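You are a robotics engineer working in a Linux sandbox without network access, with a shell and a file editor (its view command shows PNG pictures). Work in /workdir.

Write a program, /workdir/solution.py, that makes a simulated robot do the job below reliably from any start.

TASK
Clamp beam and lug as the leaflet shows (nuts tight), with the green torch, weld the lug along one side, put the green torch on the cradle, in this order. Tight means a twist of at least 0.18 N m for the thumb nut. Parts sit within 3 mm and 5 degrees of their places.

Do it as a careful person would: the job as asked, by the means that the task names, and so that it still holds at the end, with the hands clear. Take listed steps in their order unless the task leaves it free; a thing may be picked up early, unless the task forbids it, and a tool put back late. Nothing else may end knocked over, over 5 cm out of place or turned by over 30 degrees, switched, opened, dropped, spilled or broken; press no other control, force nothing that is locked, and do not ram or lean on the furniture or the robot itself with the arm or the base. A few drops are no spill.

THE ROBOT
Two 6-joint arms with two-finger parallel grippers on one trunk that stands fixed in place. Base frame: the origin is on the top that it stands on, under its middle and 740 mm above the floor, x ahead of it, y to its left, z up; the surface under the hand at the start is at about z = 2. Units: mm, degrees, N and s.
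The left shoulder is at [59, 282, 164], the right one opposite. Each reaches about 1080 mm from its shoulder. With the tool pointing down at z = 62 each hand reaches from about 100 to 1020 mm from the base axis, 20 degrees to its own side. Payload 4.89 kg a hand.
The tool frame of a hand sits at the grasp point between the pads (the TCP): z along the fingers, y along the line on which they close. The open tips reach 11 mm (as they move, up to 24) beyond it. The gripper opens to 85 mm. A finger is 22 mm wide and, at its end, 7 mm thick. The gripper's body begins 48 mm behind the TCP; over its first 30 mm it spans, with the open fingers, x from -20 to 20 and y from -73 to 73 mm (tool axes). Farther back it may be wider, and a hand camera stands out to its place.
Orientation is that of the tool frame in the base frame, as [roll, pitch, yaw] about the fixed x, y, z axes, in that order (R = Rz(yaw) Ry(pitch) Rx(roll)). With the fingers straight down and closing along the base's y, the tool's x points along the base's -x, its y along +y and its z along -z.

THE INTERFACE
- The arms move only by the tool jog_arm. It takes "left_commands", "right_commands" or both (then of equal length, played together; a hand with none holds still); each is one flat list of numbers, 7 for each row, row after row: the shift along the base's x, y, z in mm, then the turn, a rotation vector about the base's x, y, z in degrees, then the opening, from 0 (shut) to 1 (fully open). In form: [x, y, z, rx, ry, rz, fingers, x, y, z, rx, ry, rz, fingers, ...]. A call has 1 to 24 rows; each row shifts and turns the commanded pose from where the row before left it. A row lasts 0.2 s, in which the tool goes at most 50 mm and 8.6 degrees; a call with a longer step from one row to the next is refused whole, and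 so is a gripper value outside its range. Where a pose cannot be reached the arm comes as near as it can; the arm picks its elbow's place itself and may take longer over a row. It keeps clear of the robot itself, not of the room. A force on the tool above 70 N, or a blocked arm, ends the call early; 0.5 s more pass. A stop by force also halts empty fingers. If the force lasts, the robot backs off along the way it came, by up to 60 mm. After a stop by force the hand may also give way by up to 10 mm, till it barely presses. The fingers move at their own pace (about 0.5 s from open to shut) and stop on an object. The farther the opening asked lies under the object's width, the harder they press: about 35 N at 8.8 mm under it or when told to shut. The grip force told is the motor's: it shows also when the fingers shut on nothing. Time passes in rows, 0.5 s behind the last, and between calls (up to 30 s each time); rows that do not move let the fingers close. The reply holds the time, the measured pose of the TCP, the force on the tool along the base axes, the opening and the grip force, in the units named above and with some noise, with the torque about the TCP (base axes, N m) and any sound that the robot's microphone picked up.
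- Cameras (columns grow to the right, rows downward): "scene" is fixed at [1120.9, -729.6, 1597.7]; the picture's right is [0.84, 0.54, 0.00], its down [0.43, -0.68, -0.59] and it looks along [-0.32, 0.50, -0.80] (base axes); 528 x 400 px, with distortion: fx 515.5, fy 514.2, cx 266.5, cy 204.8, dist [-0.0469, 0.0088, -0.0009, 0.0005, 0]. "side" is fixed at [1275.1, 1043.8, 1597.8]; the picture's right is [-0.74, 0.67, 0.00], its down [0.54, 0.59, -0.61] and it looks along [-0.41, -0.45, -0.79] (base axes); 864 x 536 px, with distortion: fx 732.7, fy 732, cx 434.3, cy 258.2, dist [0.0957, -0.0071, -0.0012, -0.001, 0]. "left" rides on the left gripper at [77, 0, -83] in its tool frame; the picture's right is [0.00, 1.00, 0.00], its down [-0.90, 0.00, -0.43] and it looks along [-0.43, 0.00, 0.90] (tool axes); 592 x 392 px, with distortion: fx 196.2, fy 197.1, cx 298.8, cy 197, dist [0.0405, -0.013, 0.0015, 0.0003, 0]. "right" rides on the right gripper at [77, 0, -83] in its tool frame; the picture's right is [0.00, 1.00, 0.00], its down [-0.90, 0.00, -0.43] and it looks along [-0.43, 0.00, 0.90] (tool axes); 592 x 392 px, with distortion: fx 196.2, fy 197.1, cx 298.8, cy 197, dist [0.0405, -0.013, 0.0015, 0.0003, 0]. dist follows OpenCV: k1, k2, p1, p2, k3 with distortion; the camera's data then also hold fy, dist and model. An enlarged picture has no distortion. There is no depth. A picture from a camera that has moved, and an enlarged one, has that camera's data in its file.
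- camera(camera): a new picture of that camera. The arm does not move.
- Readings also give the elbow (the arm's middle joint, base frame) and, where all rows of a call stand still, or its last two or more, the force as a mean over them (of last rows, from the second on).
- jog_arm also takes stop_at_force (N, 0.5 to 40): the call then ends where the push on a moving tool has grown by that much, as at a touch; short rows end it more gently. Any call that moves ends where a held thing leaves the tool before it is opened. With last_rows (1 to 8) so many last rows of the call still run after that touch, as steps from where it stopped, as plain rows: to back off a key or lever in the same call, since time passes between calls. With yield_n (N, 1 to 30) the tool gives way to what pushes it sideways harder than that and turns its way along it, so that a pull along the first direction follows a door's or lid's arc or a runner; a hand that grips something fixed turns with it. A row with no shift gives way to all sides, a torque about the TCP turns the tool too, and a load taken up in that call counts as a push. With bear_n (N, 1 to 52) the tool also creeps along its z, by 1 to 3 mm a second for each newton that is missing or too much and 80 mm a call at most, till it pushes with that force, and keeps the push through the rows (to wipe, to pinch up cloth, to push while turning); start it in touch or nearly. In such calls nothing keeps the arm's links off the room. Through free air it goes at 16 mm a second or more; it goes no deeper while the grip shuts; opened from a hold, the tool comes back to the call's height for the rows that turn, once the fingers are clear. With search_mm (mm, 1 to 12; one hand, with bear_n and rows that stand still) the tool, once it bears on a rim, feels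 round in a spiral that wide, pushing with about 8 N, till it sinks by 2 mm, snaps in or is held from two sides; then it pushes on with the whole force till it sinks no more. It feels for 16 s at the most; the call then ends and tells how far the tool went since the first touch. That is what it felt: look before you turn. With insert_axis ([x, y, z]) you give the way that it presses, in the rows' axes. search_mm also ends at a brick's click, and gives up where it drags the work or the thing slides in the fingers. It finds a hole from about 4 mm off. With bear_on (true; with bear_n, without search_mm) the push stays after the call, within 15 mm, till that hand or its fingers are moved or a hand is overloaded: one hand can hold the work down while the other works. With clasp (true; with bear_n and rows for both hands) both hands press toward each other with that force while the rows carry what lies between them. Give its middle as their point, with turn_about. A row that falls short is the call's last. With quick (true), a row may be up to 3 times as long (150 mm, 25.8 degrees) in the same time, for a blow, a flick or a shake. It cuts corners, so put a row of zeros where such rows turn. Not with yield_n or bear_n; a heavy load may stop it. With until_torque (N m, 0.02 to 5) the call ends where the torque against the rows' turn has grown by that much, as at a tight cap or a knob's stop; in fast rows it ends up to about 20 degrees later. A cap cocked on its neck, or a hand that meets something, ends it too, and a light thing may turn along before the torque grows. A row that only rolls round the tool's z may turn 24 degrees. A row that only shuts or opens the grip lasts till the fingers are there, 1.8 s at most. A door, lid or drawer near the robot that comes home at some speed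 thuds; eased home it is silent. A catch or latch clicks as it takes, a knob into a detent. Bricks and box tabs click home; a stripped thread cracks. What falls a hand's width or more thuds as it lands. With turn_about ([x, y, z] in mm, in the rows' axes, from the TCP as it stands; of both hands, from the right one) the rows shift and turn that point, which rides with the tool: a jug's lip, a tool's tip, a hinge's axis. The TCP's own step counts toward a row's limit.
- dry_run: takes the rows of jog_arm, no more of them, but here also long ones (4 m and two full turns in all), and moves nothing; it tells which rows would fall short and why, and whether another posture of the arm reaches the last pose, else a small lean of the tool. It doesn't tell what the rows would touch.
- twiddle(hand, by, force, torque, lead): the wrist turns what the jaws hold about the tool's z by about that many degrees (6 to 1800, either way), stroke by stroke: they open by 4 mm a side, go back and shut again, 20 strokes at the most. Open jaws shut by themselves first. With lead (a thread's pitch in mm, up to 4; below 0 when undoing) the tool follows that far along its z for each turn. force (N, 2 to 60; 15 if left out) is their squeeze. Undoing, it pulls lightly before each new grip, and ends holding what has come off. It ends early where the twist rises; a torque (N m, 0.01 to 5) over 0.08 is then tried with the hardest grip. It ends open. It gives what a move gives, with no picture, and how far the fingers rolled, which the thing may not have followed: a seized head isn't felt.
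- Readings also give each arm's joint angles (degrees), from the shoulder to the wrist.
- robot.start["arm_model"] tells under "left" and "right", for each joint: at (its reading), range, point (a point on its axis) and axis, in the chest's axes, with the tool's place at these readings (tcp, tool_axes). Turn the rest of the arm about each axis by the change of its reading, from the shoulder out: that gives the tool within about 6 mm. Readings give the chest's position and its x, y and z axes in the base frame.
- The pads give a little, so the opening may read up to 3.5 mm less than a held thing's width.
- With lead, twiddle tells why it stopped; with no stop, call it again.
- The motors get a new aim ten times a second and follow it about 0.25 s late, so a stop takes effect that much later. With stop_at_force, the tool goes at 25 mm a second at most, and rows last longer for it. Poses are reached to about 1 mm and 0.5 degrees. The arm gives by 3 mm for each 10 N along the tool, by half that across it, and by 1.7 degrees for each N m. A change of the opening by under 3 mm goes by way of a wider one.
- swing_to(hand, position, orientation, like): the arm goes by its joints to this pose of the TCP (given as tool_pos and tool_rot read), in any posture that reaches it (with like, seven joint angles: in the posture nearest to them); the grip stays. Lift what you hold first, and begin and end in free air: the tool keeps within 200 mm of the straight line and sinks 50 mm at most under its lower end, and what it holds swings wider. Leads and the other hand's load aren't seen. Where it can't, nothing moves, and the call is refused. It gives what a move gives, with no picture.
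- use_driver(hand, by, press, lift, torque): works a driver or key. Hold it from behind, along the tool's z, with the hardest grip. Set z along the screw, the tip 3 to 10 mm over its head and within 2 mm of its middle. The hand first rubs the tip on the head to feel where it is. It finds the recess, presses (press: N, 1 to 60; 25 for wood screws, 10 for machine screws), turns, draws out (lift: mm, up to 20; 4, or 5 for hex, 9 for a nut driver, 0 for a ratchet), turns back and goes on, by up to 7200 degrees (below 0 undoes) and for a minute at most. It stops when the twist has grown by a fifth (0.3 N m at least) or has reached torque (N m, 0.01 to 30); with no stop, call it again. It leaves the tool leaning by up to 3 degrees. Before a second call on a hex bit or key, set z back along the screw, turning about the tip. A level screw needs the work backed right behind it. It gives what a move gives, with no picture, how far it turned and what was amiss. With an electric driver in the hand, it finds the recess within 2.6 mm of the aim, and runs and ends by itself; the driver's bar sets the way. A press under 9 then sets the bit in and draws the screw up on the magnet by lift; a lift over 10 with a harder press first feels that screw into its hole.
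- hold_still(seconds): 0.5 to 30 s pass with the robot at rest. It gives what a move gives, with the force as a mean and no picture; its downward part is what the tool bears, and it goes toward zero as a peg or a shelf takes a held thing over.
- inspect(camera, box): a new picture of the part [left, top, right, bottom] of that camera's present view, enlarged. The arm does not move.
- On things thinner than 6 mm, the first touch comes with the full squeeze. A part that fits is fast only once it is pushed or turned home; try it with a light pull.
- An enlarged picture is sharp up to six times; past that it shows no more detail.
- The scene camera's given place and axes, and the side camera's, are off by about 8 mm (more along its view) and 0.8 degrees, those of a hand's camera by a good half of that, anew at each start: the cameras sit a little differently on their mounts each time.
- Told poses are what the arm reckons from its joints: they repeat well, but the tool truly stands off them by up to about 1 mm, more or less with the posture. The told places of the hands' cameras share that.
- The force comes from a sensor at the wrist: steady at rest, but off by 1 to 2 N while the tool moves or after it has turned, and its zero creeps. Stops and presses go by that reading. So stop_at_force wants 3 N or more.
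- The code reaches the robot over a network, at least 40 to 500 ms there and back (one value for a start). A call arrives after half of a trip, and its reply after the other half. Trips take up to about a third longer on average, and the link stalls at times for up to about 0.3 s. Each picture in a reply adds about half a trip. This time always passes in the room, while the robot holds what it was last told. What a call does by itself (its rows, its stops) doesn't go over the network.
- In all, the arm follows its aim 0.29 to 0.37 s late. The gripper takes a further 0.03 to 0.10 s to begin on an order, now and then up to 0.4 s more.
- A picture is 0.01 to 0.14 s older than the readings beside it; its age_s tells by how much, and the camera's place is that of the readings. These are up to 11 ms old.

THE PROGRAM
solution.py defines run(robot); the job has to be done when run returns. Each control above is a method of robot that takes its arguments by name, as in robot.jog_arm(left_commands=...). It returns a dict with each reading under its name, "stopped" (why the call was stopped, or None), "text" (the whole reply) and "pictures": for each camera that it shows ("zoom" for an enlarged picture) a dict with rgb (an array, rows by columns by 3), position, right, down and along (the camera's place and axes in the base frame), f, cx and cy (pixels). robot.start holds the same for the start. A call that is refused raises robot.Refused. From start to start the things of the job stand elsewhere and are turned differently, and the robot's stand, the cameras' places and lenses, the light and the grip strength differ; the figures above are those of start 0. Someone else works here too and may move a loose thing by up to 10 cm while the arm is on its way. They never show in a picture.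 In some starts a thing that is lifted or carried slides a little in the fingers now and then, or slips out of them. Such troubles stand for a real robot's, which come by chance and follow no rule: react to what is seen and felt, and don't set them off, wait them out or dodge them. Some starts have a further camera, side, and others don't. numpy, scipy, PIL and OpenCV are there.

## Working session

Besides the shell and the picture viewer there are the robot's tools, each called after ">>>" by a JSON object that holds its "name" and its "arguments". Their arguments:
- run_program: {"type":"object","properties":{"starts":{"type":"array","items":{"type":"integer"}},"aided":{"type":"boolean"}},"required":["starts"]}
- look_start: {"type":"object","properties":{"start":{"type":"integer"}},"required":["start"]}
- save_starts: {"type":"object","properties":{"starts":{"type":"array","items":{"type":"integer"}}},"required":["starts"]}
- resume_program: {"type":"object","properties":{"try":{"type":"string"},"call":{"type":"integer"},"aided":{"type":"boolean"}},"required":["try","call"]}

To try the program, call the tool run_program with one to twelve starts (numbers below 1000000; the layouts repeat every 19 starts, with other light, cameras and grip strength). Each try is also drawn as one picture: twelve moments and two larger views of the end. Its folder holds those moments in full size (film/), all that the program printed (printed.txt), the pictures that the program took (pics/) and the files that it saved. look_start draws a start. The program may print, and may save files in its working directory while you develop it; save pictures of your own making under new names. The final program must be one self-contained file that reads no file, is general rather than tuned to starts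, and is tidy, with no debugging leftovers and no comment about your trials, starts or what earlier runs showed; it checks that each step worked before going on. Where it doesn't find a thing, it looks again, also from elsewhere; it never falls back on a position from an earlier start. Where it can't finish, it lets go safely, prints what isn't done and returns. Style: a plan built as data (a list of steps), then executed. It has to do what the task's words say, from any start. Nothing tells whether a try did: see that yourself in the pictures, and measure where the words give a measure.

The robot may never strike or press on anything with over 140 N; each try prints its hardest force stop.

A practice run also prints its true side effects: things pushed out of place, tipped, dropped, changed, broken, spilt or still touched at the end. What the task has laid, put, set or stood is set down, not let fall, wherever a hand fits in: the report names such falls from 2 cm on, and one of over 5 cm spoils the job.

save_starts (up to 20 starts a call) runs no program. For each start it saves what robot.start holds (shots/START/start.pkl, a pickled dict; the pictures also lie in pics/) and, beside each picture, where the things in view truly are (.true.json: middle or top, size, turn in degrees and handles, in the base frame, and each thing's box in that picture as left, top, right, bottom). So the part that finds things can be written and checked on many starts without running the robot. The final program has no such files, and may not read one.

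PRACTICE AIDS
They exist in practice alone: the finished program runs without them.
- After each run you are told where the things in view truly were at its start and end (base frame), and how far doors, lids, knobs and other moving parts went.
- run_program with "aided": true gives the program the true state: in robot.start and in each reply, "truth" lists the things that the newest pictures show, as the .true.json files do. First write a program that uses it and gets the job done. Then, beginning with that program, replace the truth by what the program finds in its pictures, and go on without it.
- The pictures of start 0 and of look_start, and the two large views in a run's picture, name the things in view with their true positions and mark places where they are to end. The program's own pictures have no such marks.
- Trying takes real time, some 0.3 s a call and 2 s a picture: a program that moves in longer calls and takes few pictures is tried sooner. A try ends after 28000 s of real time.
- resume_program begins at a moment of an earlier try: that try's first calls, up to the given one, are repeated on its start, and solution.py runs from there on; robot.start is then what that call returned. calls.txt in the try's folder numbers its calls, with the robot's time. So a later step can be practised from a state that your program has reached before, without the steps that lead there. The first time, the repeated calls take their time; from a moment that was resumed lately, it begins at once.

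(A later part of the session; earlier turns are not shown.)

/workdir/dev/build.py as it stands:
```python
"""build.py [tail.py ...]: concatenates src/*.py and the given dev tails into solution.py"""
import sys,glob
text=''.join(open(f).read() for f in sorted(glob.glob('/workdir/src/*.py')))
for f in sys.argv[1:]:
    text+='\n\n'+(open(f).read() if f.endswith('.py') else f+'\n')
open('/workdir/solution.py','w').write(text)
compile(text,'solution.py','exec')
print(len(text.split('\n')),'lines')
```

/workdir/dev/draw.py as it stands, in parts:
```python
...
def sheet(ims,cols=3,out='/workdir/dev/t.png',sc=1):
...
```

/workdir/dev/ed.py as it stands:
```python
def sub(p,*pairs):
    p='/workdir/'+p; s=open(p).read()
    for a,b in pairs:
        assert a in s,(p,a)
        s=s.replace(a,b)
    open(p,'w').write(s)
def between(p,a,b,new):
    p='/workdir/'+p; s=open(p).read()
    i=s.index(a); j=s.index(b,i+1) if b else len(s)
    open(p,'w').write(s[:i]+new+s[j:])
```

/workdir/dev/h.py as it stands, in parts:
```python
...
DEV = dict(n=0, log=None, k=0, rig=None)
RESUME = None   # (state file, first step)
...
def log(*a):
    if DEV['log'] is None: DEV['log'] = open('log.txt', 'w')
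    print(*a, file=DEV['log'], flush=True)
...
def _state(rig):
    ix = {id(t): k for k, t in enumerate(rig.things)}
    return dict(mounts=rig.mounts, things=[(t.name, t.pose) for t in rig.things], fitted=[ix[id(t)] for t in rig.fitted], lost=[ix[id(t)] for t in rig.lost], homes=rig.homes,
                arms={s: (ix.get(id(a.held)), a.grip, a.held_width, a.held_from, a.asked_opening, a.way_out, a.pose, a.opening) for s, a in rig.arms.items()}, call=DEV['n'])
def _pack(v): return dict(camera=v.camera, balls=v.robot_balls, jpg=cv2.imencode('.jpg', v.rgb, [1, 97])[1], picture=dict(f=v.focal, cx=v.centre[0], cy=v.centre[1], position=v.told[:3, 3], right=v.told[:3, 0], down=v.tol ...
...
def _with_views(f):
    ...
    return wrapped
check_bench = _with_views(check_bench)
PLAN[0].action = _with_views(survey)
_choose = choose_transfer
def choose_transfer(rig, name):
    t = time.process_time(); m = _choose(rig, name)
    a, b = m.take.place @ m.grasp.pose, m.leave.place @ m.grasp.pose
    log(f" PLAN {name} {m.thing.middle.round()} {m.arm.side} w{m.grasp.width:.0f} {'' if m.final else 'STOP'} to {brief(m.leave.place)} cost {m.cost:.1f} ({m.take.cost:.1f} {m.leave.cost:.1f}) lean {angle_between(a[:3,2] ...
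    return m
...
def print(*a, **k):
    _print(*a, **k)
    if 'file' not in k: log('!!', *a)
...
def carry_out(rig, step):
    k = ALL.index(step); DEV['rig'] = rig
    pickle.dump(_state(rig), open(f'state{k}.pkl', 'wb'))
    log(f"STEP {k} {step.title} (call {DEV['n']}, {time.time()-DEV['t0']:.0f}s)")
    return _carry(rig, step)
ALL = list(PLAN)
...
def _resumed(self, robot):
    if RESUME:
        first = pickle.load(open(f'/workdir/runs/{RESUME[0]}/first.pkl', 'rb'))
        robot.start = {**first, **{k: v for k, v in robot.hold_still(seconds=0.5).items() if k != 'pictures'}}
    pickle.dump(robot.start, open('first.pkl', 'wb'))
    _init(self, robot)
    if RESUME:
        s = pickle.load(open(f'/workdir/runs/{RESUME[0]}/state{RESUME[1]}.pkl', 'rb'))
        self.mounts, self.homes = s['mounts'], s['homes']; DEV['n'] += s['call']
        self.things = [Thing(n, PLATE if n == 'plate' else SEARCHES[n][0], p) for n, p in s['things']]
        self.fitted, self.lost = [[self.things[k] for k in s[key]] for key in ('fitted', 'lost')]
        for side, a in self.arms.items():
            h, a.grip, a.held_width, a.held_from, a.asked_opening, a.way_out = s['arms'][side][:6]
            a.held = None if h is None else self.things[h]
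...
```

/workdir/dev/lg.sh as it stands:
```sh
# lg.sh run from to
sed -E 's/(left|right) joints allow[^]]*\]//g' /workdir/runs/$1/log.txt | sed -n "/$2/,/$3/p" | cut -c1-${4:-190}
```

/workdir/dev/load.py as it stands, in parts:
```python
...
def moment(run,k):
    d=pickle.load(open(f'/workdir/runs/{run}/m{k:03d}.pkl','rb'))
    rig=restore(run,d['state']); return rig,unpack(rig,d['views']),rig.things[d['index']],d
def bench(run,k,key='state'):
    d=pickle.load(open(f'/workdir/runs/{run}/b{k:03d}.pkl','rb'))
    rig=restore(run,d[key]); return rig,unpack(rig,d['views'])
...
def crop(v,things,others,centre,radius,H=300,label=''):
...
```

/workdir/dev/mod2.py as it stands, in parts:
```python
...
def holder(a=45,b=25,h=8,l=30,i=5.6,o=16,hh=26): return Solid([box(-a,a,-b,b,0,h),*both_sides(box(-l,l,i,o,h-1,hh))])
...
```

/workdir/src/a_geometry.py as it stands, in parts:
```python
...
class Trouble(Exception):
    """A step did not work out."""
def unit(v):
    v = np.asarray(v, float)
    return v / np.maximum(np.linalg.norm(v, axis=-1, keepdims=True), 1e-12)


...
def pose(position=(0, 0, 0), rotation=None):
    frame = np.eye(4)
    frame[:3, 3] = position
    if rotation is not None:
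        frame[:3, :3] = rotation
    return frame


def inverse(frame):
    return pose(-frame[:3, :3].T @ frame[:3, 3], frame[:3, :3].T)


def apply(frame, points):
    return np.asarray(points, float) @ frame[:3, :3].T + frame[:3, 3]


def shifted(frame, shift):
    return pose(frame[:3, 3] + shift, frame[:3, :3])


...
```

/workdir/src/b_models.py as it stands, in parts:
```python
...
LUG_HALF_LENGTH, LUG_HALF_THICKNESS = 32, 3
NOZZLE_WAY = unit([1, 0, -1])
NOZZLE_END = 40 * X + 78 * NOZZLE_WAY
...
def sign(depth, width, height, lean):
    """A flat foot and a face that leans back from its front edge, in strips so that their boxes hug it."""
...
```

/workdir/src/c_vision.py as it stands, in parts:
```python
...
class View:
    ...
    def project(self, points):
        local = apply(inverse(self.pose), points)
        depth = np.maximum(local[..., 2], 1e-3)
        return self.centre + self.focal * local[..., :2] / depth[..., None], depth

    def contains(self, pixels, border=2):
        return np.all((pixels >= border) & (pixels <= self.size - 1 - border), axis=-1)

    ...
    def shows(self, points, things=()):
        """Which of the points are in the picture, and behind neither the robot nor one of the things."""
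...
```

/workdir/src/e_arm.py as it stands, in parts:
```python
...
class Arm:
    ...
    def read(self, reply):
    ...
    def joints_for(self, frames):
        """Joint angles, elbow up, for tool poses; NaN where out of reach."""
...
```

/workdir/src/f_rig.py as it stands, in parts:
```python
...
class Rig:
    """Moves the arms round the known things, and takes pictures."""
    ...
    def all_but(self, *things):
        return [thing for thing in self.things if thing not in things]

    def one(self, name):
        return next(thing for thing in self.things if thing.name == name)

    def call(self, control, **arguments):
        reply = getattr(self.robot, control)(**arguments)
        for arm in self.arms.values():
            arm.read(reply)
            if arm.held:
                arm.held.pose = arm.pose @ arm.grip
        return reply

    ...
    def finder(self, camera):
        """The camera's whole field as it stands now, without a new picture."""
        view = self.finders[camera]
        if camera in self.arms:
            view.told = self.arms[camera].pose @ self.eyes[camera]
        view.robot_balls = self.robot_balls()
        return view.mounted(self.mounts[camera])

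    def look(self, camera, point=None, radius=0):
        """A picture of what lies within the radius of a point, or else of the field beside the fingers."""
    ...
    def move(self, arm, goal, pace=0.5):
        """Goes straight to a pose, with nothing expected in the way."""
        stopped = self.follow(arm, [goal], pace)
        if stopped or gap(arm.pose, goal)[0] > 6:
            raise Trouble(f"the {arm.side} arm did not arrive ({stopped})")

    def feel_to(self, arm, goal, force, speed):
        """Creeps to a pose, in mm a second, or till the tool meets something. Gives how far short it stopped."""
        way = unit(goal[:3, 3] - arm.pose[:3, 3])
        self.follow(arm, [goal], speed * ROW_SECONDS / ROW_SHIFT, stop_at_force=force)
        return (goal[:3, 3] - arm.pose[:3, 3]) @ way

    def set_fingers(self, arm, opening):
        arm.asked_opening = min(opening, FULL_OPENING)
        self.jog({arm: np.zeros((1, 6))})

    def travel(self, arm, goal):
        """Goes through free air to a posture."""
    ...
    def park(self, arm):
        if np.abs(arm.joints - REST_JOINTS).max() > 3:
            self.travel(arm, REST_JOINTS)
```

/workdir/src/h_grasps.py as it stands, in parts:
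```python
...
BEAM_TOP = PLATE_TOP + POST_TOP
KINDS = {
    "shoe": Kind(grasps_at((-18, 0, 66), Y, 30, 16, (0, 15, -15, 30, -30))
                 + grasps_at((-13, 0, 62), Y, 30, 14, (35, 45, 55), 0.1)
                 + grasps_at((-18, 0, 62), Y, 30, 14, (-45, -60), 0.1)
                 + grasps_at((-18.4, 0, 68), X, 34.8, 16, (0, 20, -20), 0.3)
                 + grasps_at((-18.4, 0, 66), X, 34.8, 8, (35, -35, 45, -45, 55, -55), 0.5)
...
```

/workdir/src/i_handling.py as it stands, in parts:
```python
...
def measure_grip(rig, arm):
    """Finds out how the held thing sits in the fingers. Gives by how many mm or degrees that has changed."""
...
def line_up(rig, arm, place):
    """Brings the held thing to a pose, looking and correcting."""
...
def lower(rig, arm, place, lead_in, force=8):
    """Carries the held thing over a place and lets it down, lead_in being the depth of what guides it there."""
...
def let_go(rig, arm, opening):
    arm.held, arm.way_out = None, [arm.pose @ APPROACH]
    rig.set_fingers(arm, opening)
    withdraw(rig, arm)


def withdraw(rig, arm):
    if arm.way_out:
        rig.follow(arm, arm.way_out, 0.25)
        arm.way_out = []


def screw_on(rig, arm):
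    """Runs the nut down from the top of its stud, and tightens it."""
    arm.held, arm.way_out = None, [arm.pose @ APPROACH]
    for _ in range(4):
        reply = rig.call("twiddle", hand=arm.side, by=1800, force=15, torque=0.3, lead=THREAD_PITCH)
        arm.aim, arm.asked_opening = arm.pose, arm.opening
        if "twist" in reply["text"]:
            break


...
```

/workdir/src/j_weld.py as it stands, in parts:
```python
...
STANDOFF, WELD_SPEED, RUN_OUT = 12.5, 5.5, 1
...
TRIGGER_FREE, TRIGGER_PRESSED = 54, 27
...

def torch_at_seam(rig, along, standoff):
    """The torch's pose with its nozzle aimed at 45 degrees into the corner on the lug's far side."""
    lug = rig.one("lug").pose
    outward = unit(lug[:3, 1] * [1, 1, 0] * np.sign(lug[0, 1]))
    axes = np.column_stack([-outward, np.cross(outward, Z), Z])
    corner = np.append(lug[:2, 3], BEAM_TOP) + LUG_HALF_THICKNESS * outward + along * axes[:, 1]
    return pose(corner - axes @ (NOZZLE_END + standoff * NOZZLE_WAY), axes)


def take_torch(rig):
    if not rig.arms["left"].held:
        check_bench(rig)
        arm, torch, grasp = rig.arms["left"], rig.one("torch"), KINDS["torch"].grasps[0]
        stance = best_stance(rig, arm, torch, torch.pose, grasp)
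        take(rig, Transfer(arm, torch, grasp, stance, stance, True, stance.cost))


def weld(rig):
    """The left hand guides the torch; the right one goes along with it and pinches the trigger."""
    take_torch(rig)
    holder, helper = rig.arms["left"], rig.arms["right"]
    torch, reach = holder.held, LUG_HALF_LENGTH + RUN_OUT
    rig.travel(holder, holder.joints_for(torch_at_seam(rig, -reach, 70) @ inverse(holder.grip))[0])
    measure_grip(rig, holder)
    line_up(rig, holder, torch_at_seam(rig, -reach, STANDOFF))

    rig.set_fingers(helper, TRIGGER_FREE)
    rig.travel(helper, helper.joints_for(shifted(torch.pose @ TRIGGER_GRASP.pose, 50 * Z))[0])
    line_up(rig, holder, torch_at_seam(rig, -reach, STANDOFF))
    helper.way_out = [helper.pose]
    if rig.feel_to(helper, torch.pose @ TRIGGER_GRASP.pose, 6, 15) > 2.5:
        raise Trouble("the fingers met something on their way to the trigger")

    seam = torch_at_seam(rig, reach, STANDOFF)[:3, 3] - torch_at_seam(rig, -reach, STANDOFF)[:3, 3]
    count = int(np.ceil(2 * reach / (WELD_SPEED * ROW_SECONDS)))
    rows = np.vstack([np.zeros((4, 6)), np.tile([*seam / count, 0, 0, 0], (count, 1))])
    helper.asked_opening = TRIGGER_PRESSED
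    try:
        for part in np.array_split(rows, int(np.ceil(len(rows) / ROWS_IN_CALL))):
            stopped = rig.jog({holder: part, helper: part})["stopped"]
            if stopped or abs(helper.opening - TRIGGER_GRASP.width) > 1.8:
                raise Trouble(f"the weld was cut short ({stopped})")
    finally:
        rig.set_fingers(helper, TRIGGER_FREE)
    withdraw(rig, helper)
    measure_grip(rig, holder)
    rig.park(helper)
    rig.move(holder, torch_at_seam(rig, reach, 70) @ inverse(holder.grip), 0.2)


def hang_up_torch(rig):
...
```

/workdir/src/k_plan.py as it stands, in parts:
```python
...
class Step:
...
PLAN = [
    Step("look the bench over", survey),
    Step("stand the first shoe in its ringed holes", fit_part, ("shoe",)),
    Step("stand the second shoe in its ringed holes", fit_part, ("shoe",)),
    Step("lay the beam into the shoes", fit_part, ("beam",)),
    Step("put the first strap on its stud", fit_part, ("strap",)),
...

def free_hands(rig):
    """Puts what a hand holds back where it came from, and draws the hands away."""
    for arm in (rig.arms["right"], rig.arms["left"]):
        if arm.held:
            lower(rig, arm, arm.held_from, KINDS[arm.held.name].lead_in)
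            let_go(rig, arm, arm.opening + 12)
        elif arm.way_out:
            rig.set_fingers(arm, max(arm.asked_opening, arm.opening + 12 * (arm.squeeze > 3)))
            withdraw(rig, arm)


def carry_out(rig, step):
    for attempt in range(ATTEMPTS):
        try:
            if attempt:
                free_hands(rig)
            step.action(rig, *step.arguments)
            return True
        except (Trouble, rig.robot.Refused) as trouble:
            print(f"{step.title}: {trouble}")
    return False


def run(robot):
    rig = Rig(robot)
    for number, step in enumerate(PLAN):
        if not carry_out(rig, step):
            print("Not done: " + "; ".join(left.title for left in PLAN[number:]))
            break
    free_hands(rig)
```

```bash
cd /workdir && ls runs/011_start6 runs/011_start6/film | head -80; cat runs/011_start6/printed.txt | head -30; bash dev/lg.sh 011_start6 "STEP 9" "STEP 10" 220
```

```text
runs/011_start6:
b001.pkl
calls.txt
film
film.png
first.pkl
log.txt
m002.pkl
m003.pkl
m004.pkl
m005.pkl
m006.pkl
m007.pkl
m008.pkl
m009.pkl
m010.pkl
m011.pkl
m012.pkl
m013.pkl
m014.pkl
m015.pkl
m016.pkl
m017.pkl
m018.pkl
m019.pkl
pics
printed.txt
solution.py
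state10.pkl
state12.pkl
state9.pkl

runs/011_start6/film:
00_0s.png
01_29s.png
02_83s.png
03_109s.png
04_140s.png
05_185s.png
06_247s.png
07_309s.png
08_385s.png
09_562s.png
10_776s.png
11_954s.png
put the torch on its cradle: the torch does not keep its place in the fingers
Not done: put the torch on its cradle; leave the card and the leaflet where they stood
Traceback (most recent call last):
  File "solution.py", line 1709, in run
    try: _run(Spy(robot))
         ~~~~^^^^^^^^^^^^
  File "solution.py", line 1592, in run
    free_hands(rig)
    ~~~~~~~~~~^^^^^
  File "solution.py", line 1567, in free_hands
    lower(rig, arm, arm.held_from, KINDS[arm.held.name].lead_in)
    ~~~~~^^^^^^^^^^^^^^^^^^^^^^^^^^^^^^^^^^^^^^^^^^^^^^^^^^^^^^^
  File "solution.py", line 1375, in lower
    line_up(rig, arm, shifted(hover, aside))
    ~~~~~~~^^^^^^^^^^^^^^^^^^^^^^^^^^^^^^^^^
  File "solution.py", line 1366, in line_up
    raise Trouble(f"the {arm.held.name} does not keep its place in the fingers")
<run_path>.Trouble: the torch does not keep its place in the fingers

STEP 9 weld the lug along one side (call 395, 1s)
  396 817.0s park/travel l [318.0 276.7 448.5] e[-0.9 -0.1 -0.1] F[-0.3 1.4 -3.7] T[-0.28 -0.09 -0.06] o24.1 g0.0
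 find card True 6 views [239.5 338.7   0. ] h9.8 t0.0 0.75/1040 1s
 B1 leaflet 0.64/1267 beam 0.78/1047 shoe 0.75/819 strap 0.72/1568 strap 0.69/1385 nut 0.81/371 nut 0.77/451 lug 0.74/699 torch 0.63/1648 shoe 0.76/1090 card 0.76/1040
  403 821.5s take/set_fingers l [318.3 276.7 448.8] e[-0.5 -0.1 0.2] F[-0.7 1.6 -2.7] T[-0.32 -0.12 -0.07] o48.0 g0.0
  404 825.5s take/travel l [641.3 622.9 155.4] e[-0.2 0.1 0.2] F[1.4 0.5 -2.9] T[-0.26 0.43 -0.02] o48.0 g0.0
 M2 torch True [526.  570.5  84.1] h-155.1 t0.1 moved [-0.21  0.81 -1.13] [-0.64 -0.29 -0.17] sc 0.66/272 ri 0.52/76 si 0.67/380
  409 830.1s take/move l [640.5 624.1 154.5] e[-0.6 0.0 0.5] F[2.0 0.6 -2.9] T[-0.26 0.52 -0.03] o48.0 g0.0
  410 835.0s take/feel_to l [610.7 609.9 93.0] e[0.4 0.2 0.1] F[0.2 0.5 -0.5] T[-0.07 0.07 0.03] o48.0 g0.1
  411 836.1s take/set_fingers l [610.7 609.9 93.1] e[0.4 0.2 0.2] F[-0.2 1.0 -0.2] T[-0.02 -0.1 0.0] o30.0 g31.7
  412 839.2s take/move l [610.0 609.2 153.7] e[-0.7 -0.7 0.6] F[-0.4 0.7 -5.2] T[-0.05 -0.15 0.05] o30.0 g31.8
  413 840.3s measure/measure l [610.1 609.3 153.5] e[0.0 0.0 0.0] F[-0.5 0.9 -5.4] T[-0.07 -0.14 0.06] o30.0 g32.1
 M3 torch True [525.3 569.2 145.6] h-154.9 t0.3 moved [-0.4  -0.87  0.7 ] [-0.06  0.19  0.24] sc 0.66/276 ri 0.00/0 si 0.64/366
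  417 846.6s weld/travel l [732.5 282.5 245.3] e[-0.2 -0.5 0.3] F[-0.3 1.0 -4.1] T[-0.03 -0.16 0.09] o30.0 g31.8
  418 847.8s measure/measure l [732.7 282.6 245.2] e[0.0 0.0 0.0] F[-0.6 0.4 -4.5] T[0.04 -0.19 0.05] o30.0 g31.3
 M4 torch True [639.6 281.9 238.1] h-179.9 t0.5 moved [ 0.92 -0.23  0.72] [-0.02  0.06  0.11] sc 0.72/363 ri 0.54/352 si 0.69/349
  422 852.5s line_up/move l [691.0 282.7 204.6] e[-0.3 -0.4 1.0] F[0.2 0.3 -3.6] T[0.03 -0.23 0.02] o30.0 g31.8
  423 853.6s measure/measure l [691.0 282.7 204.2] e[0.0 0.0 0.0] F[0.8 0.0 -3.7] T[0.06 -0.14 0.02] o30.0 g31.4
 M5 torch True [598.  282.8 196.1] h179.8 t0.4 moved [ 0.04  0.39 -0.57] [ 0.42 -0.03 -0.11] sc 0.66/360 ri 0.49/328 si 0.71/358
  427 857.0s weld/set_fingers r [319.2 -277.1 448.5] e[0.1 0.1 -0.1] F[0.8 0.6 -0.2] T[-0.1 0.11 -0.01] o54.0 g0.1
  428 861.7s weld/travel r [627.6 283.4 259.6] e[-0.5 0.1 -0.1] F[0.0 0.8 -0.2] T[-0.14 0.0 -0.05] o54.0 g0.0
  429 863.1s line_up/move l [691.0 282.8 203.4] e[-0.2 -0.2 -0.4] F[0.1 -0.2 -4.1] T[0.08 -0.19 -0.01] o30.0 g32.2
  430 864.3s measure/measure l [691.0 282.7 203.4] e[0.0 0.0 0.0] F[0.3 0.2 -3.9] T[0.04 -0.18 0.02] o30.0 g32.4
 M6 torch True [597.8 282.6 195.7] h180.0 t0.4 moved [-0.19 -0.08  0.19] [-0.31 -0.06  0.08] sc 0.69/355 si 0.62/352
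  433 870.6s weld/feel_to r [628.3 282.7 208.9] e[0.4 -0.7 -0.3] F[0.7 0.2 0.2] T[-0.03 0.09 -0.02] o54.0 g0.0
  434 876.2s carry_out/weld l [691.1 263.3 203.8] e[-0.1 0.2 0.1] F[-0.6 0.4 -5.5] T[0.15 -0.21 0.06] o30.0 g31.6 r [627.7 263.7 209.2] e[-0.3 0.2 0.0] F[0.7 0.0 1.2] T[-0.11 0.0 -0.03] o31.2 g18.7 heard: click
  435 881.2s carry_out/weld l [691.3 240.0 203.5] e[0.1 -0.1 -0.2] F[-1.6 0.5 -5.3] T[0.05 -0.12 0.11] o30.0 g31.6 r [628.0 240.4 208.7] e[0.1 -0.0 -0.5] F[2.2 1.0 0.8] T[-0.13 -0.03 0.0] o31.2 g19.2
  436 886.3s carry_out/weld l [691.3 216.9 204.1] e[0.1 -0.1 0.4] F[-0.1 0.6 -5.6] T[0.06 -0.36 0.11] o30.0 g31.6 r [628.2 217.2 209.1] e[0.2 -0.1 -0.0] F[0.0 0.6 1.1] T[-0.1 0.11 -0.04] o31.2 g19.1
  437 887.5s weld/set_fingers r [628.3 217.1 209.0] e[0.3 -0.2 -0.1] F[0.7 0.4 0.2] T[-0.06 0.1 -0.02] o54.0 g0.0
  438 890.4s weld/withdraw r [627.9 283.0 259.2] e[0.0 0.0 -0.9] F[1.0 -0.7 0.2] T[0.1 0.13 0.03] o54.0 g0.0
  439 891.5s measure/measure l [691.4 217.1 204.4] e[0.0 0.0 0.0] F[1.1 1.2 -3.4] T[0.01 -0.04 -0.04] o30.0 g32.2
 M7 torch True [592.1 216.5 195.3] h-179.9 t1.9 moved [-6.07 -0.87 -1.71] [-0.17 -1.93  0.34] sc 0.68/270 si 0.64/338
  442 898.2s park/travel r [319.6 -277.1 449.1] e[0.7 -0.1 0.5] F[0.4 -0.3 0.1] T[0.07 0.06 0.02] o54.0 g0.1
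  443 900.9s weld/move l [738.5 216.7 241.9] e[0.0 -0.3 -0.6] F[-0.7 0.5 -4.0] T[0.04 -0.27 0.07] o30.0 g31.2
STEP 10 put the torch on its cradle (call 443, 129s)
```

```bash
cd /workdir && cat dev/draw.py | head -40; cat > /tmp/a.py <<'E'
exec(open('/workdir/dev/load.py').read())
ims=[]
for k in (6,7):
    rig,views,t,d=moment('011_start6',k)
    lug=rig.one('lug')
    for v,p in zip(views,d['poses']):
        v.pose=p; ims.append(crop(v,[],rig.things,lug.pose[:3,3]+10*Z,45,400,str(k)))
    for cam in rig.finders:
        pts=apply(t.pose,t.solid.points)
        f=rig.finder(cam); print(k,cam,f.shows(pts,rig.all_but(t)).mean(), f.contains(f.project(pts)[0]).mean())
sheet(ims,2)
E
python /tmp/a.py; ls runs/011_start6/pics | tail -5
```

```text
np.set_printoptions(precision=2,suppress=True,linewidth=160)
def draw(v,things,others=(),sc=1,label=''):
    im=cv2.resize(v.rgb[...,::-1],None,fx=sc,fy=sc,interpolation=cv2.INTER_CUBIC).copy()
    for t in things:
        i=v.visible_edges(t,[*things,*others])
        if not len(i): continue
        px,_=v.project(apply(t.pose,t.solid.points[i]))
        _,_,m,c,ps=v.match_edges(t,i,0.8)
        for p,ok in zip(px,(np.abs(m)<np.maximum(0.8,1.1*ps))&(c>0.25)):
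            cv2.circle(im,tuple((((p+0.5)*sc-0.5)*16).round().astype(int)),14,(0,255,0) if ok else (0,0,255),-1,cv2.LINE_AA,4)
    cv2.putText(im,label,(4,14),0,0.5,(255,0,255),1)
    return im
def sheet(ims,cols=3,out='/workdir/dev/t.png',sc=1):
    H=min(i.shape[0] for i in ims); W=int(H*1.51)
    o=[]
    for i in ims:
        k=min(H/i.shape[0],W/i.shape[1])*sc
        if abs(k-1)>0.02: i=cv2.resize(i,None,fx=k,fy=k,interpolation=cv2.INTER_AREA)
        c=np.zeros((int(H*sc),int(W*sc),3),np.uint8); i=i[:c.shape[0],:c.shape[1]]; c[:i.shape[0],:i.shape[1]]=i; o.append(c)
    while len(o)%cols: o.append(o[0]*0)
    cv2.imwrite(out,np.vstack([np.hstack(o[i:i+cols]) for i in range(0,len(o),cols)]))
def tri(obs):
    A=np.zeros((3,3));b=np.zeros(3)
    for v,p in obs:
        d=v.rays(np.array(p,float)); M=np.eye(3)-np.outer(d,d); A+=M;b+=M@v.pose[:3,3]
    return np.linalg.solve(A,b)
def onz(v,p,z):
    d=v.rays(np.array(p,float)); return v.pose[:3,3]+d*(z-v.pose[2,3])/d[2]
6 scene 0.8881418092909535 1.0
6 right 0.0 0.0
6 left 0.0 0.0
6 side 0.902200488997555 1.0
7 scene 0.6693154034229829 1.0
7 right 0.0 0.0
7 left 0.0 0.0
7 side 0.886919315403423 1.0
538_zoom.png
541_zoom.json
541_zoom.png
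542_zoom.json
542_zoom.png
```

View /workdir/dev/t.png

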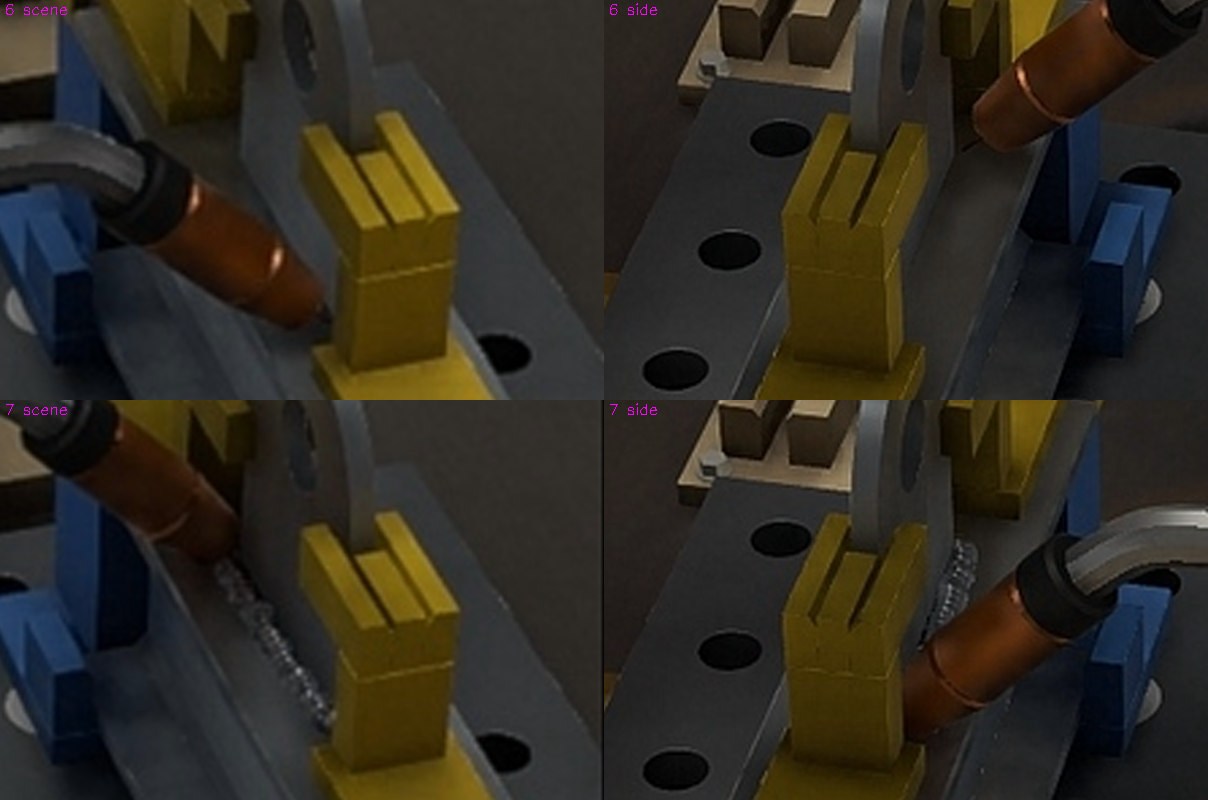

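```bash
cd /workdir && cat > /tmp/e.py <<'E'
exec(open('/workdir/dev/ed.py').read())
sub('dev/h.py',("""        first = pickle.load(open(f'/workdir/runs/{RESUME[0]}/first.pkl', 'rb'))
        robot.start = {**first, **{k: v for k, v in robot.hold_still(seconds=0.5).items() if k != 'pictures'}}
""","""        robot.start = pickle.load(open(f'/workdir/runs/{RESUME[0]}/first.pkl', 'rb'))
"""),("""        s = pickle.load(open(f'/workdir/runs/{RESUME[0]}/state{RESUME[1]}.pkl', 'rb'))
""","""        s = pickle.load(open(f'/workdir/runs/{RESUME[0]}/state{RESUME[1]}.pkl', 'rb'))
        self.call('hold_still', seconds=0.5)
        for a in self.arms.values(): a.aim = a.pose
"""))
sub('src/j_weld.py',("""    finally:
        rig.set_fingers(helper, TRIGGER_FREE)
""","""    finally:
        rig.set_fingers(helper, TRIGGER_FREE)
        helper.way_out = [shifted(helper.pose, 50 * Z)]
"""))
E
python /tmp/e.py; grep -l zoom runs/002_start0/pics/*.json | head -3; ls runs/002_start0/pics | head -40; grep -n "twiddle\|twist" runs/009_start6/log.txt | cut -c1-330
```

```text
000_left.json
000_left.png
000_right.json
000_right.png
000_scene.json
000_scene.png
000_side.json
000_side.png
001_zoom.json
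001_zoom.png
002_zoom.json
002_zoom.png
003_zoom.json
003_zoom.png
004_zoom.json
004_zoom.png
005_zoom.json
005_zoom.png
006_zoom.json
006_zoom.png
186:  296 562.4s fit_part/screw_on l [490.1 370.0 166.8] e[0.0 0.0 0.0] F[-0.3 -0.8 1.8] T[0.18 -0.08 0.0] o43.2 g0.1 fingers rolled: 668.0 strokes: 6 stopped: the twist at the wrist rose to the torque asked for
214:  337 737.1s fit_part/screw_on l [490.1 129.7 169.0] e[0.0 0.0 0.0] F[-0.1 -1.3 1.5] T[0.24 -0.04 0.01] o43.6 g0.1 fingers rolled: 663.0 strokes: 6 stopped: the twist at the wrist rose to the torque asked for
```

```bash
cd /workdir && python - <<'E'
import cv2,numpy as np
ims=[cv2.imread(f'runs/002_start0/pics/00{k}_zoom.png') for k in range(1,7)]
print([i.shape for i in ims])
ims=[cv2.resize(i,(600,int(600*i.shape[0]/i.shape[1]))) for i in ims]
H=max(i.shape[0] for i in ims)
ims=[np.pad(i,((0,H-i.shape[0]),(0,0),(0,0))) for i in ims]
cv2.imwrite('dev/t.png',np.vstack([np.hstack(ims[:3]),np.hstack(ims[3:])]))
E
sed -n 180,192p runs/009_start6/log.txt | cut -c1-260
```

```text
[(399, 528, 3), (538, 864, 3), (393, 592, 3), (399, 528, 3), (538, 864, 3), (538, 864, 3)]
  288 433.6s line_up/move l [491.2 369.8 182.0] e[-0.1 -0.4 -0.2] F[0.0 0.0 -0.2] T[0.0 0.0 0.0] o28.9 g31.9
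  289 434.7s measure/measure l [491.1 369.9 182.1] e[0.0 0.0 0.0] F[0.4 0.3 -0.1] T[-0.04 0.05 0.01] o28.9 g31.8
 M38 nut True [490.4 369.3 154.8] h9.8 t0.1 moved [-0.07 -0.05 -0.06] [-0.  -0.   0.1] sc 0.58/34 ri 0.65/30 le 0.71/67
  293 437.4s lower/move l [491.1 369.8 179.4] e[-0.2 -0.5 0.1] F[0.7 0.5 -0.1] T[-0.07 0.1 0.0] o28.9 g31.5
  294 439.3s lower/feel_to l [491.0 370.3 174.0] e[-0.3 -0.0 2.2] F[-0.5 0.3 0.4] T[0.04 -0.02 0.01] o28.9 g31.9 stopped in row 6 (left hand): the force on the tool changed by as much as was asked; the commanded pose now lies on the row's line, as far along as
  295 503.7s fit_part/screw_on l [490.0 370.2 170.3] e[0.0 0.0 0.0] F[-0.2 -1.8 3.1] T[0.35 -0.09 0.0] o43.9 g0.0 fingers rolled: 1050.0 strokes: 7
  296 562.4s fit_part/screw_on l [490.1 370.0 166.8] e[0.0 0.0 0.0] F[-0.3 -0.8 1.8] T[0.18 -0.08 0.0] o43.2 g0.1 fingers rolled: 668.0 strokes: 6 stopped: the twist at the wrist rose to the torque asked for
  297 564.0s let_go/set_fingers l [490.1 370.0 166.8] e[0.0 0.0 0.0] F[-0.3 -1.2 1.6] T[0.24 -0.06 0.0] o47.2 g0.1
  298 566.6s let_go/withdraw l [490.3 370.0 236.5] e[0.5 0.7 -0.3] F[0.1 -1.2 0.9] T[0.23 -0.03 -0.01] o47.2 g0.0
 M39 nut True [490.6 369.6 140.7] h10.0 t0.0 moved [ 0.11 -0.11  0.75] [ 0.  0. -0.] sc 0.57/76 ri 0.61/79 le 0.76/73 si 0.64/72
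STEP 7 screw the second nut tight (call 303, 610s)
  304 572.2s park/travel l [319.3 277.1 448.9] e[0.4 0.3 0.3] F[-0.4 0.2 -0.4] T[0.0 -0.08 -0.02] o47.2 g0.0
 find card True 6 views [223.7 333.5   0. ] h8.0 t0.0 0.74/978 1s
```

View /workdir/dev/t.png

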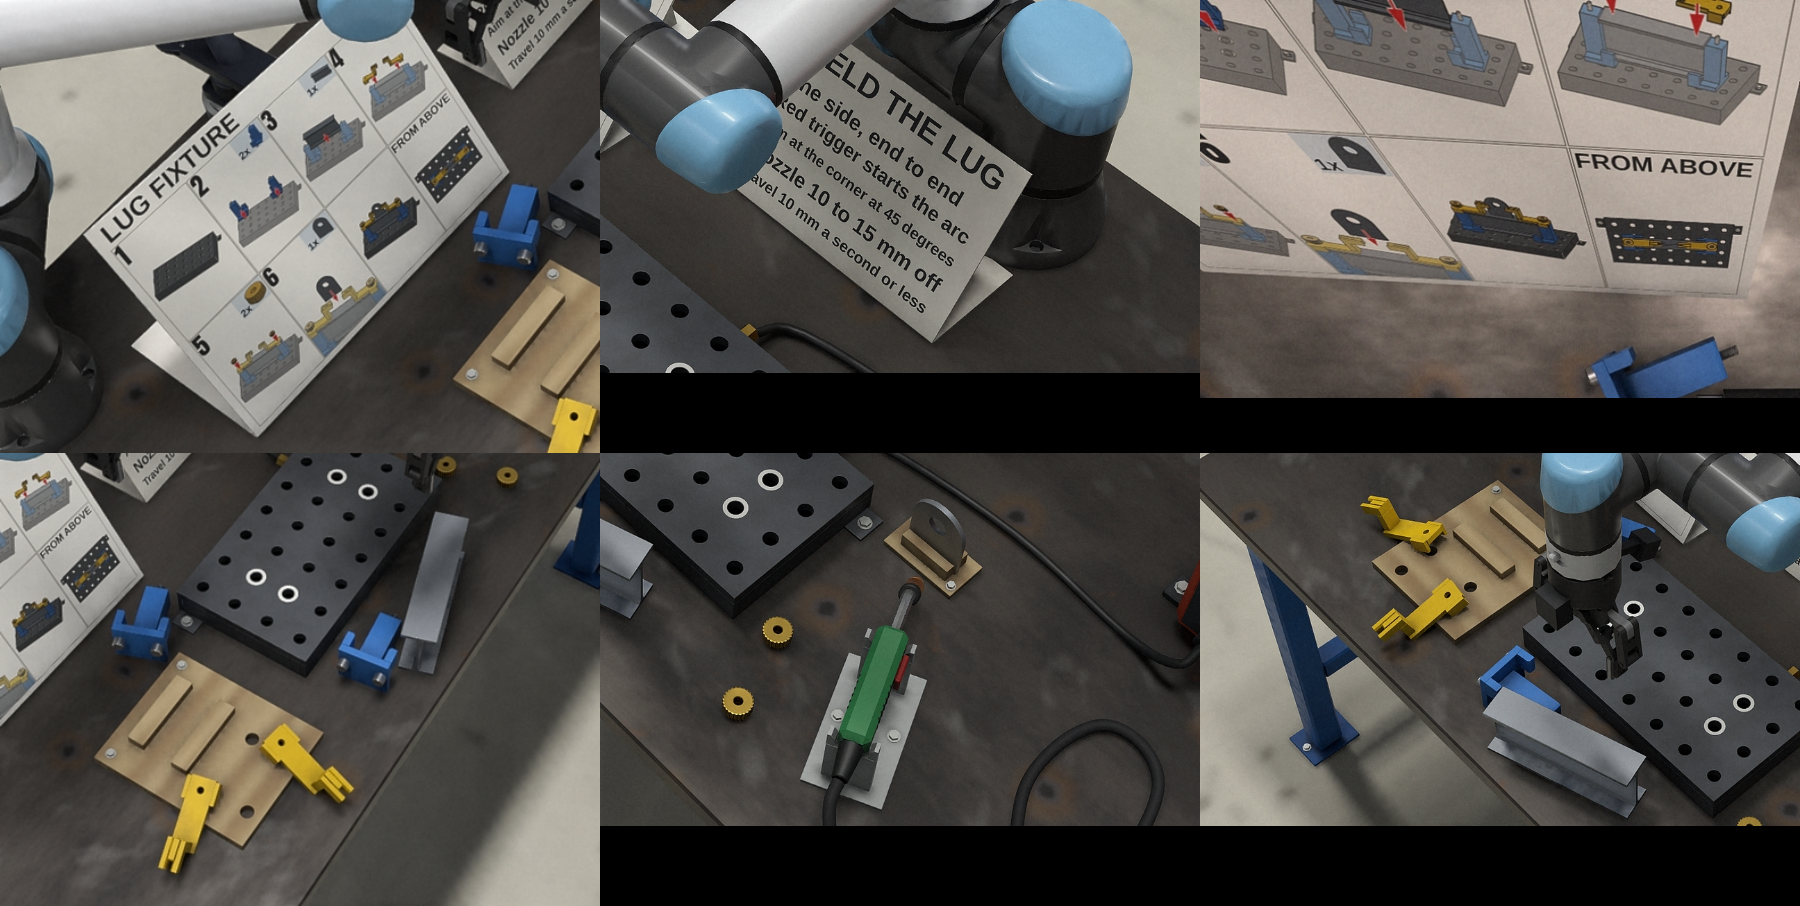

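```bash
cd /workdir && cat > /tmp/e.py <<'E'
exec(open('/workdir/dev/ed.py').read())
sub('src/i_handling.py',("""        if "twist" in reply["text"]:
            break
""","""        if "rose to the torque" in reply["text"]:
            return
    raise Trouble("the nut does not get tight")
"""))
between('src/j_weld.py','def torch_at_seam','def take_torch','''def seam_frame(rig):
    """The middle of the corner on the lug's far side: x towards the lug, y along the corner, z up."""
    lug = rig.one("lug").pose
    outward = unit(lug[:3, 1] * [1, 1, 0] * np.sign(lug[0, 1]))
    return pose(np.append(lug[:2, 3], BEAM_TOP) + LUG_HALF_THICKNESS * outward,
                np.column_stack([-outward, np.cross(outward, Z), Z]))


def torch_at_seam(rig, along, standoff):
    """The torch's pose with its nozzle aimed at 45 degrees into the corner."""
    return seam_frame(rig) @ pose(along * Y - NOZZLE_END - standoff * NOZZLE_WAY)


def bare_places(rig):
    """The places along the corner that show no bead. A bead is rippled, where the bare corner is smooth."""
    seam = seam_frame(rig)
    views = [rig.look(camera, seam[:3, 3], 40) for camera in rig.finders]
    return []


''')
sub('src/j_weld.py',("""    measure_grip(rig, holder)
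    line_up(rig, holder, torch_at_seam(rig, -reach, STANDOFF))

""","""    measure_grip(rig, holder)
    bare_places(rig)
    line_up(rig, holder, torch_at_seam(rig, -reach, STANDOFF))

"""),("""    rig.move(holder, torch_at_seam(rig, reach, 70) @ inverse(holder.grip), 0.2)
""","""    rig.move(holder, torch_at_seam(rig, reach, 70) @ inverse(holder.grip), 0.2)
    bare_places(rig)
"""))
between('src/k_plan.py','def free_hands','def carry_out','''def put_back(rig, arm):
    """Sets the held thing down where it came from, by feel alone if it cannot be lined up."""
    lead_in = KINDS[arm.held.name].lead_in
    try:
        lower(rig, arm, arm.held_from, lead_in)
    except Trouble:
        if arm.held:
            goal = arm.held_from @ inverse(arm.grip)
            rig.travel(arm, arm.joints_for(shifted(goal, (lead_in + 30) * Z))[0])
            rig.feel_to(arm, goal, 5, 12)
    let_go(rig, arm, arm.opening + 12)


def free_hands(rig):
    """Puts back what the hands hold, and draws them away."""
    for arm in (rig.arms["right"], rig.arms["left"]):
        if arm.held:
            put_back(rig, arm)
        elif arm.way_out:
            rig.set_fingers(arm, max(arm.asked_opening, arm.opening + 12 * (arm.squeeze > 3)))
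            withdraw(rig, arm)
        rig.park(arm)


''')
between('src/k_plan.py','def run(robot)',None,'''def run(robot):
    rig = Rig(robot)
    for number, step in enumerate(PLAN):
        if not carry_out(rig, step):
            print("Not done: " + "; ".join(left.title for left in PLAN[number:]))
            break
    carry_out(rig, Step("take the hands away", free_hands))
''')
sub('dev/h.py',("check_bench = _with_views(check_bench)","""check_bench = _with_views(check_bench)
_bare = bare_places
def bare_places(rig):
    DEV['views'] = []; state = _state(rig); r = _bare(rig); DEV['k'] += 1
    pickle.dump(dict(state=state, end=state, views=[_pack(v) for v in DEV['views']]), open(f"b{DEV['k']:03d}.pkl", 'wb'))
    log(f" SEAM{DEV['k']}", r)
    return r"""),("    k = ALL.index(step); DEV['rig'] = rig","    k = ALL.index(step) if step in ALL else 99; DEV['rig'] = rig"))
E
python /tmp/e.py; python dev/build.py dev/h.py "ATTEMPTS=2; RESUME=('009_start6',9)"
```

```text
1752 lines
```

>>> {"name": "resume_program", "arguments": {"try": "009_start6", "call": 394}}

```text
start 6: the program ran to its end; ended at 944 s after 99 calls; force stops 0; side effects: lw card was pushed out of place; picture: runs/012_start6/film.png
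truly, at the start (base frame, mm): beam shoe middle [687.0, -134.0, 59.0], turned 136.0 degrees; forked strap middle [544.0, -111.0, 47.0], turned -168.0 degrees; beam shoe middle [680.0, 28.0, 59.0], turned -150.0 degrees; forked strap middle [403.0, 1.0, 24.0], turned 84.0 degrees; narrow beam middle [641.0, 244.0, 40.0], turned 94.0 degrees; lifting lug middle [390.0, 510.0, 49.0], turned 90.0 degrees; thumb nut middle [563.0, 451.0, 9.0], turned 12.0 degrees; thumb nut middle [660.0, 481.0, 9.0], turned -175.0 degrees; green torch middle [553.0, 582.0, 63.0], turned 115.0 degrees; cradle top [553.0, 582.0, 69.0], turned 115.0 degrees; leaflet middle [196.0, -66.0, 133.0], turned 95.0 degrees; green torch trigger middle [551.0, 602.0, 85.0], slid to -0.0 (shut 0.0, open 5.0)
truly, at the end (base frame, mm): beam shoe middle [490.0, 356.0, 89.0], turned 90.0 degrees; forked strap middle [490.0, 330.0, 151.0], turned 90.0 degrees; beam shoe middle [490.0, 144.0, 89.0], turned -90.0 degrees; forked strap middle [490.0, 171.0, 151.0], turned -91.0 degrees; narrow beam middle [490.0, 250.0, 92.0], turned 90.0 degrees; lifting lug middle [491.0, 250.0, 173.0], turned -90.0 degrees; thumb nut middle [490.0, 130.0, 149.0], turned -28.0 degrees; thumb nut middle [490.0, 370.0, 149.0], turned -97.0 degrees; green torch middle [554.0, 582.0, 63.0], turned 115.0 degrees; cradle top [553.0, 582.0, 69.0], turned 115.0 degrees; weld card middle [257.0, 345.0, 84.0], turned 101.0 degrees; leaflet middle [196.0, -66.0, 133.0], turned 95.0 degrees
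truly, parts that move: green torch trigger slides from 0 (shut) to 5 (open) mm: -0 at the start, -0 to 5 on the way, -0 at the end; bench welder switch turns from 0 (shut) to 90 (open) degrees: 90 at the start, 90 to 90 on the way, 90 at the end
leave the card and the leaflet where they stood: no hand can reach the card
leave the card and the leaflet where they stood: no hand can reach the card
Not done: leave the card and the leaflet where they stood
```

```bash
cd /workdir && bash dev/lg.sh 012_start6 "STEP 9" "END" 200 | grep -v "^  [0-9]" ; cat > /tmp/a.py <<'E'
exec(open('/workdir/dev/load.py').read())
ims=[]
import re
for k in re.findall(r'SEAM(\d+)',open('/workdir/runs/012_start6/log.txt').read()):
    rig,views=bench('012_start6',int(k))
    for v in views:
        ims.append(crop(v,[],rig.things,seam_frame(rig)[:3,3],42,300,str(k)))
sheet(ims,4)
E
python /tmp/a.py
```

```text
STEP 9 weld the lug along one side (call 395, 1s)
 find card True 6 views [239.5 338.7   0. ] h9.8 t0.0 0.76/1040 1s
 B1 leaflet 0.64/1267 beam 0.81/1047 shoe 0.74/819 strap 0.71/1568 strap 0.68/1385 nut 0.79/371 nut 0.75/451 lug 0.75/700 torch 0.62/1648 shoe 0.76/1090 card 0.76/1040
 M2 torch True [525.8 569.6  84.4] h-155.0 t0.3 moved [-0.33 -0.1  -0.84] [-0.83 -0.43 -0.14] sc 0.68/267 le 0.77/318 si 0.64/380
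 M3 torch True [526.  570.1 145. ] h-155.1 t0.4 moved [ 0.37 -0.22 -0.08] [0.22 0.34 0.08] sc 0.68/276 le 0.81/261 si 0.64/370
 M4 torch True [640.1 283.  237. ] h-179.9 t0.3 moved [0.89 0.12 0.34] [0.31 0.15 0.06] sc 0.67/364 ri 0.59/366 le 0.68/262 si 0.68/350
 SEAM5 []
 M6 torch True [597.7 282.9 195.6] h-179.9 t0.0 moved [-0.35 -0.05  0.07] [ 0.2   0.02 -0.07] sc 0.68/360 ri 0.51/328 le 0.70/262 si 0.68/358
 M7 torch True [597.8 282.9 195.4] h180.0 t0.2 moved [ 0.05  0.12 -0.1 ] [-0.18 -0.04 -0.08] sc 0.66/351 ri 0.57/321 le 0.67/262 si 0.62/351
 M8 torch True [598.2 217.1 194.5] h-179.8 t0.7 moved [-0.21 -0.21 -0.81] [-0.3  -0.49  0.1 ] sc 0.69/371 ri 0.61/326 le 0.68/265 si 0.61/342
 SEAM9 []
STEP 10 put the torch on its cradle (call 457, 135s)
 M10 torch True [525.8 569.8 136.4] h-155.0 t0.4 moved [-0.17 -0.99 -0.54] [-0.38  0.04  0.32] sc 0.66/270 le 0.79/263 si 0.62/365
 M11 torch True [526.7 570.2 111.8] h-155.0 t0.4 moved [ 0.11  0.62 -0.56] [ 0.04 -0.18 -0.05] sc 0.71/230 le 0.80/264 si 0.62/353
 M12 torch True [526.7 570.3 111.7] h-155.0 t0.4 moved [ 0.05  0.11 -0.08] [0.04 0.02 0.  ] sc 0.72/230 le 0.79/264 si 0.62/353
 M13 torch True [526.6 569.2  84.4] h-154.9 t0.2 moved [-0.58 -0.68 -0.14] [-0.7  -0.38 -0.02] sc 0.68/247 le 0.78/318 si 0.61/381
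STEP 11 leave the card and the leaflet where they stood (call 480, 176s)
 find card True 6 views [256.2 345.1   0. ] h10.8 t0.0 0.74/1072 1s
 B14 leaflet 0.64/1226 beam 0.81/1047 shoe 0.75/819 strap 0.71/1567 strap 0.68/1385 nut 0.80/371 nut 0.74/451 lug 0.77/699 torch 0.62/1635 shoe 0.74/1090 card 0.76/1072
!! leave the card and the leaflet where they stood: no hand can reach the card
 B15 leaflet 0.64/1226 beam 0.81/1047 shoe 0.75/819 strap 0.71/1567 strap 0.68/1385 nut 0.82/371 nut 0.74/451 lug 0.77/699 torch 0.62/1635 shoe 0.74/1090 card 0.75/1072
!! leave the card and the leaflet where they stood: no hand can reach the card
!! Not done: leave the card and the leaflet where they stood
STEP 99 take the hands away (call 493, 193s)
END call 493 193s
```

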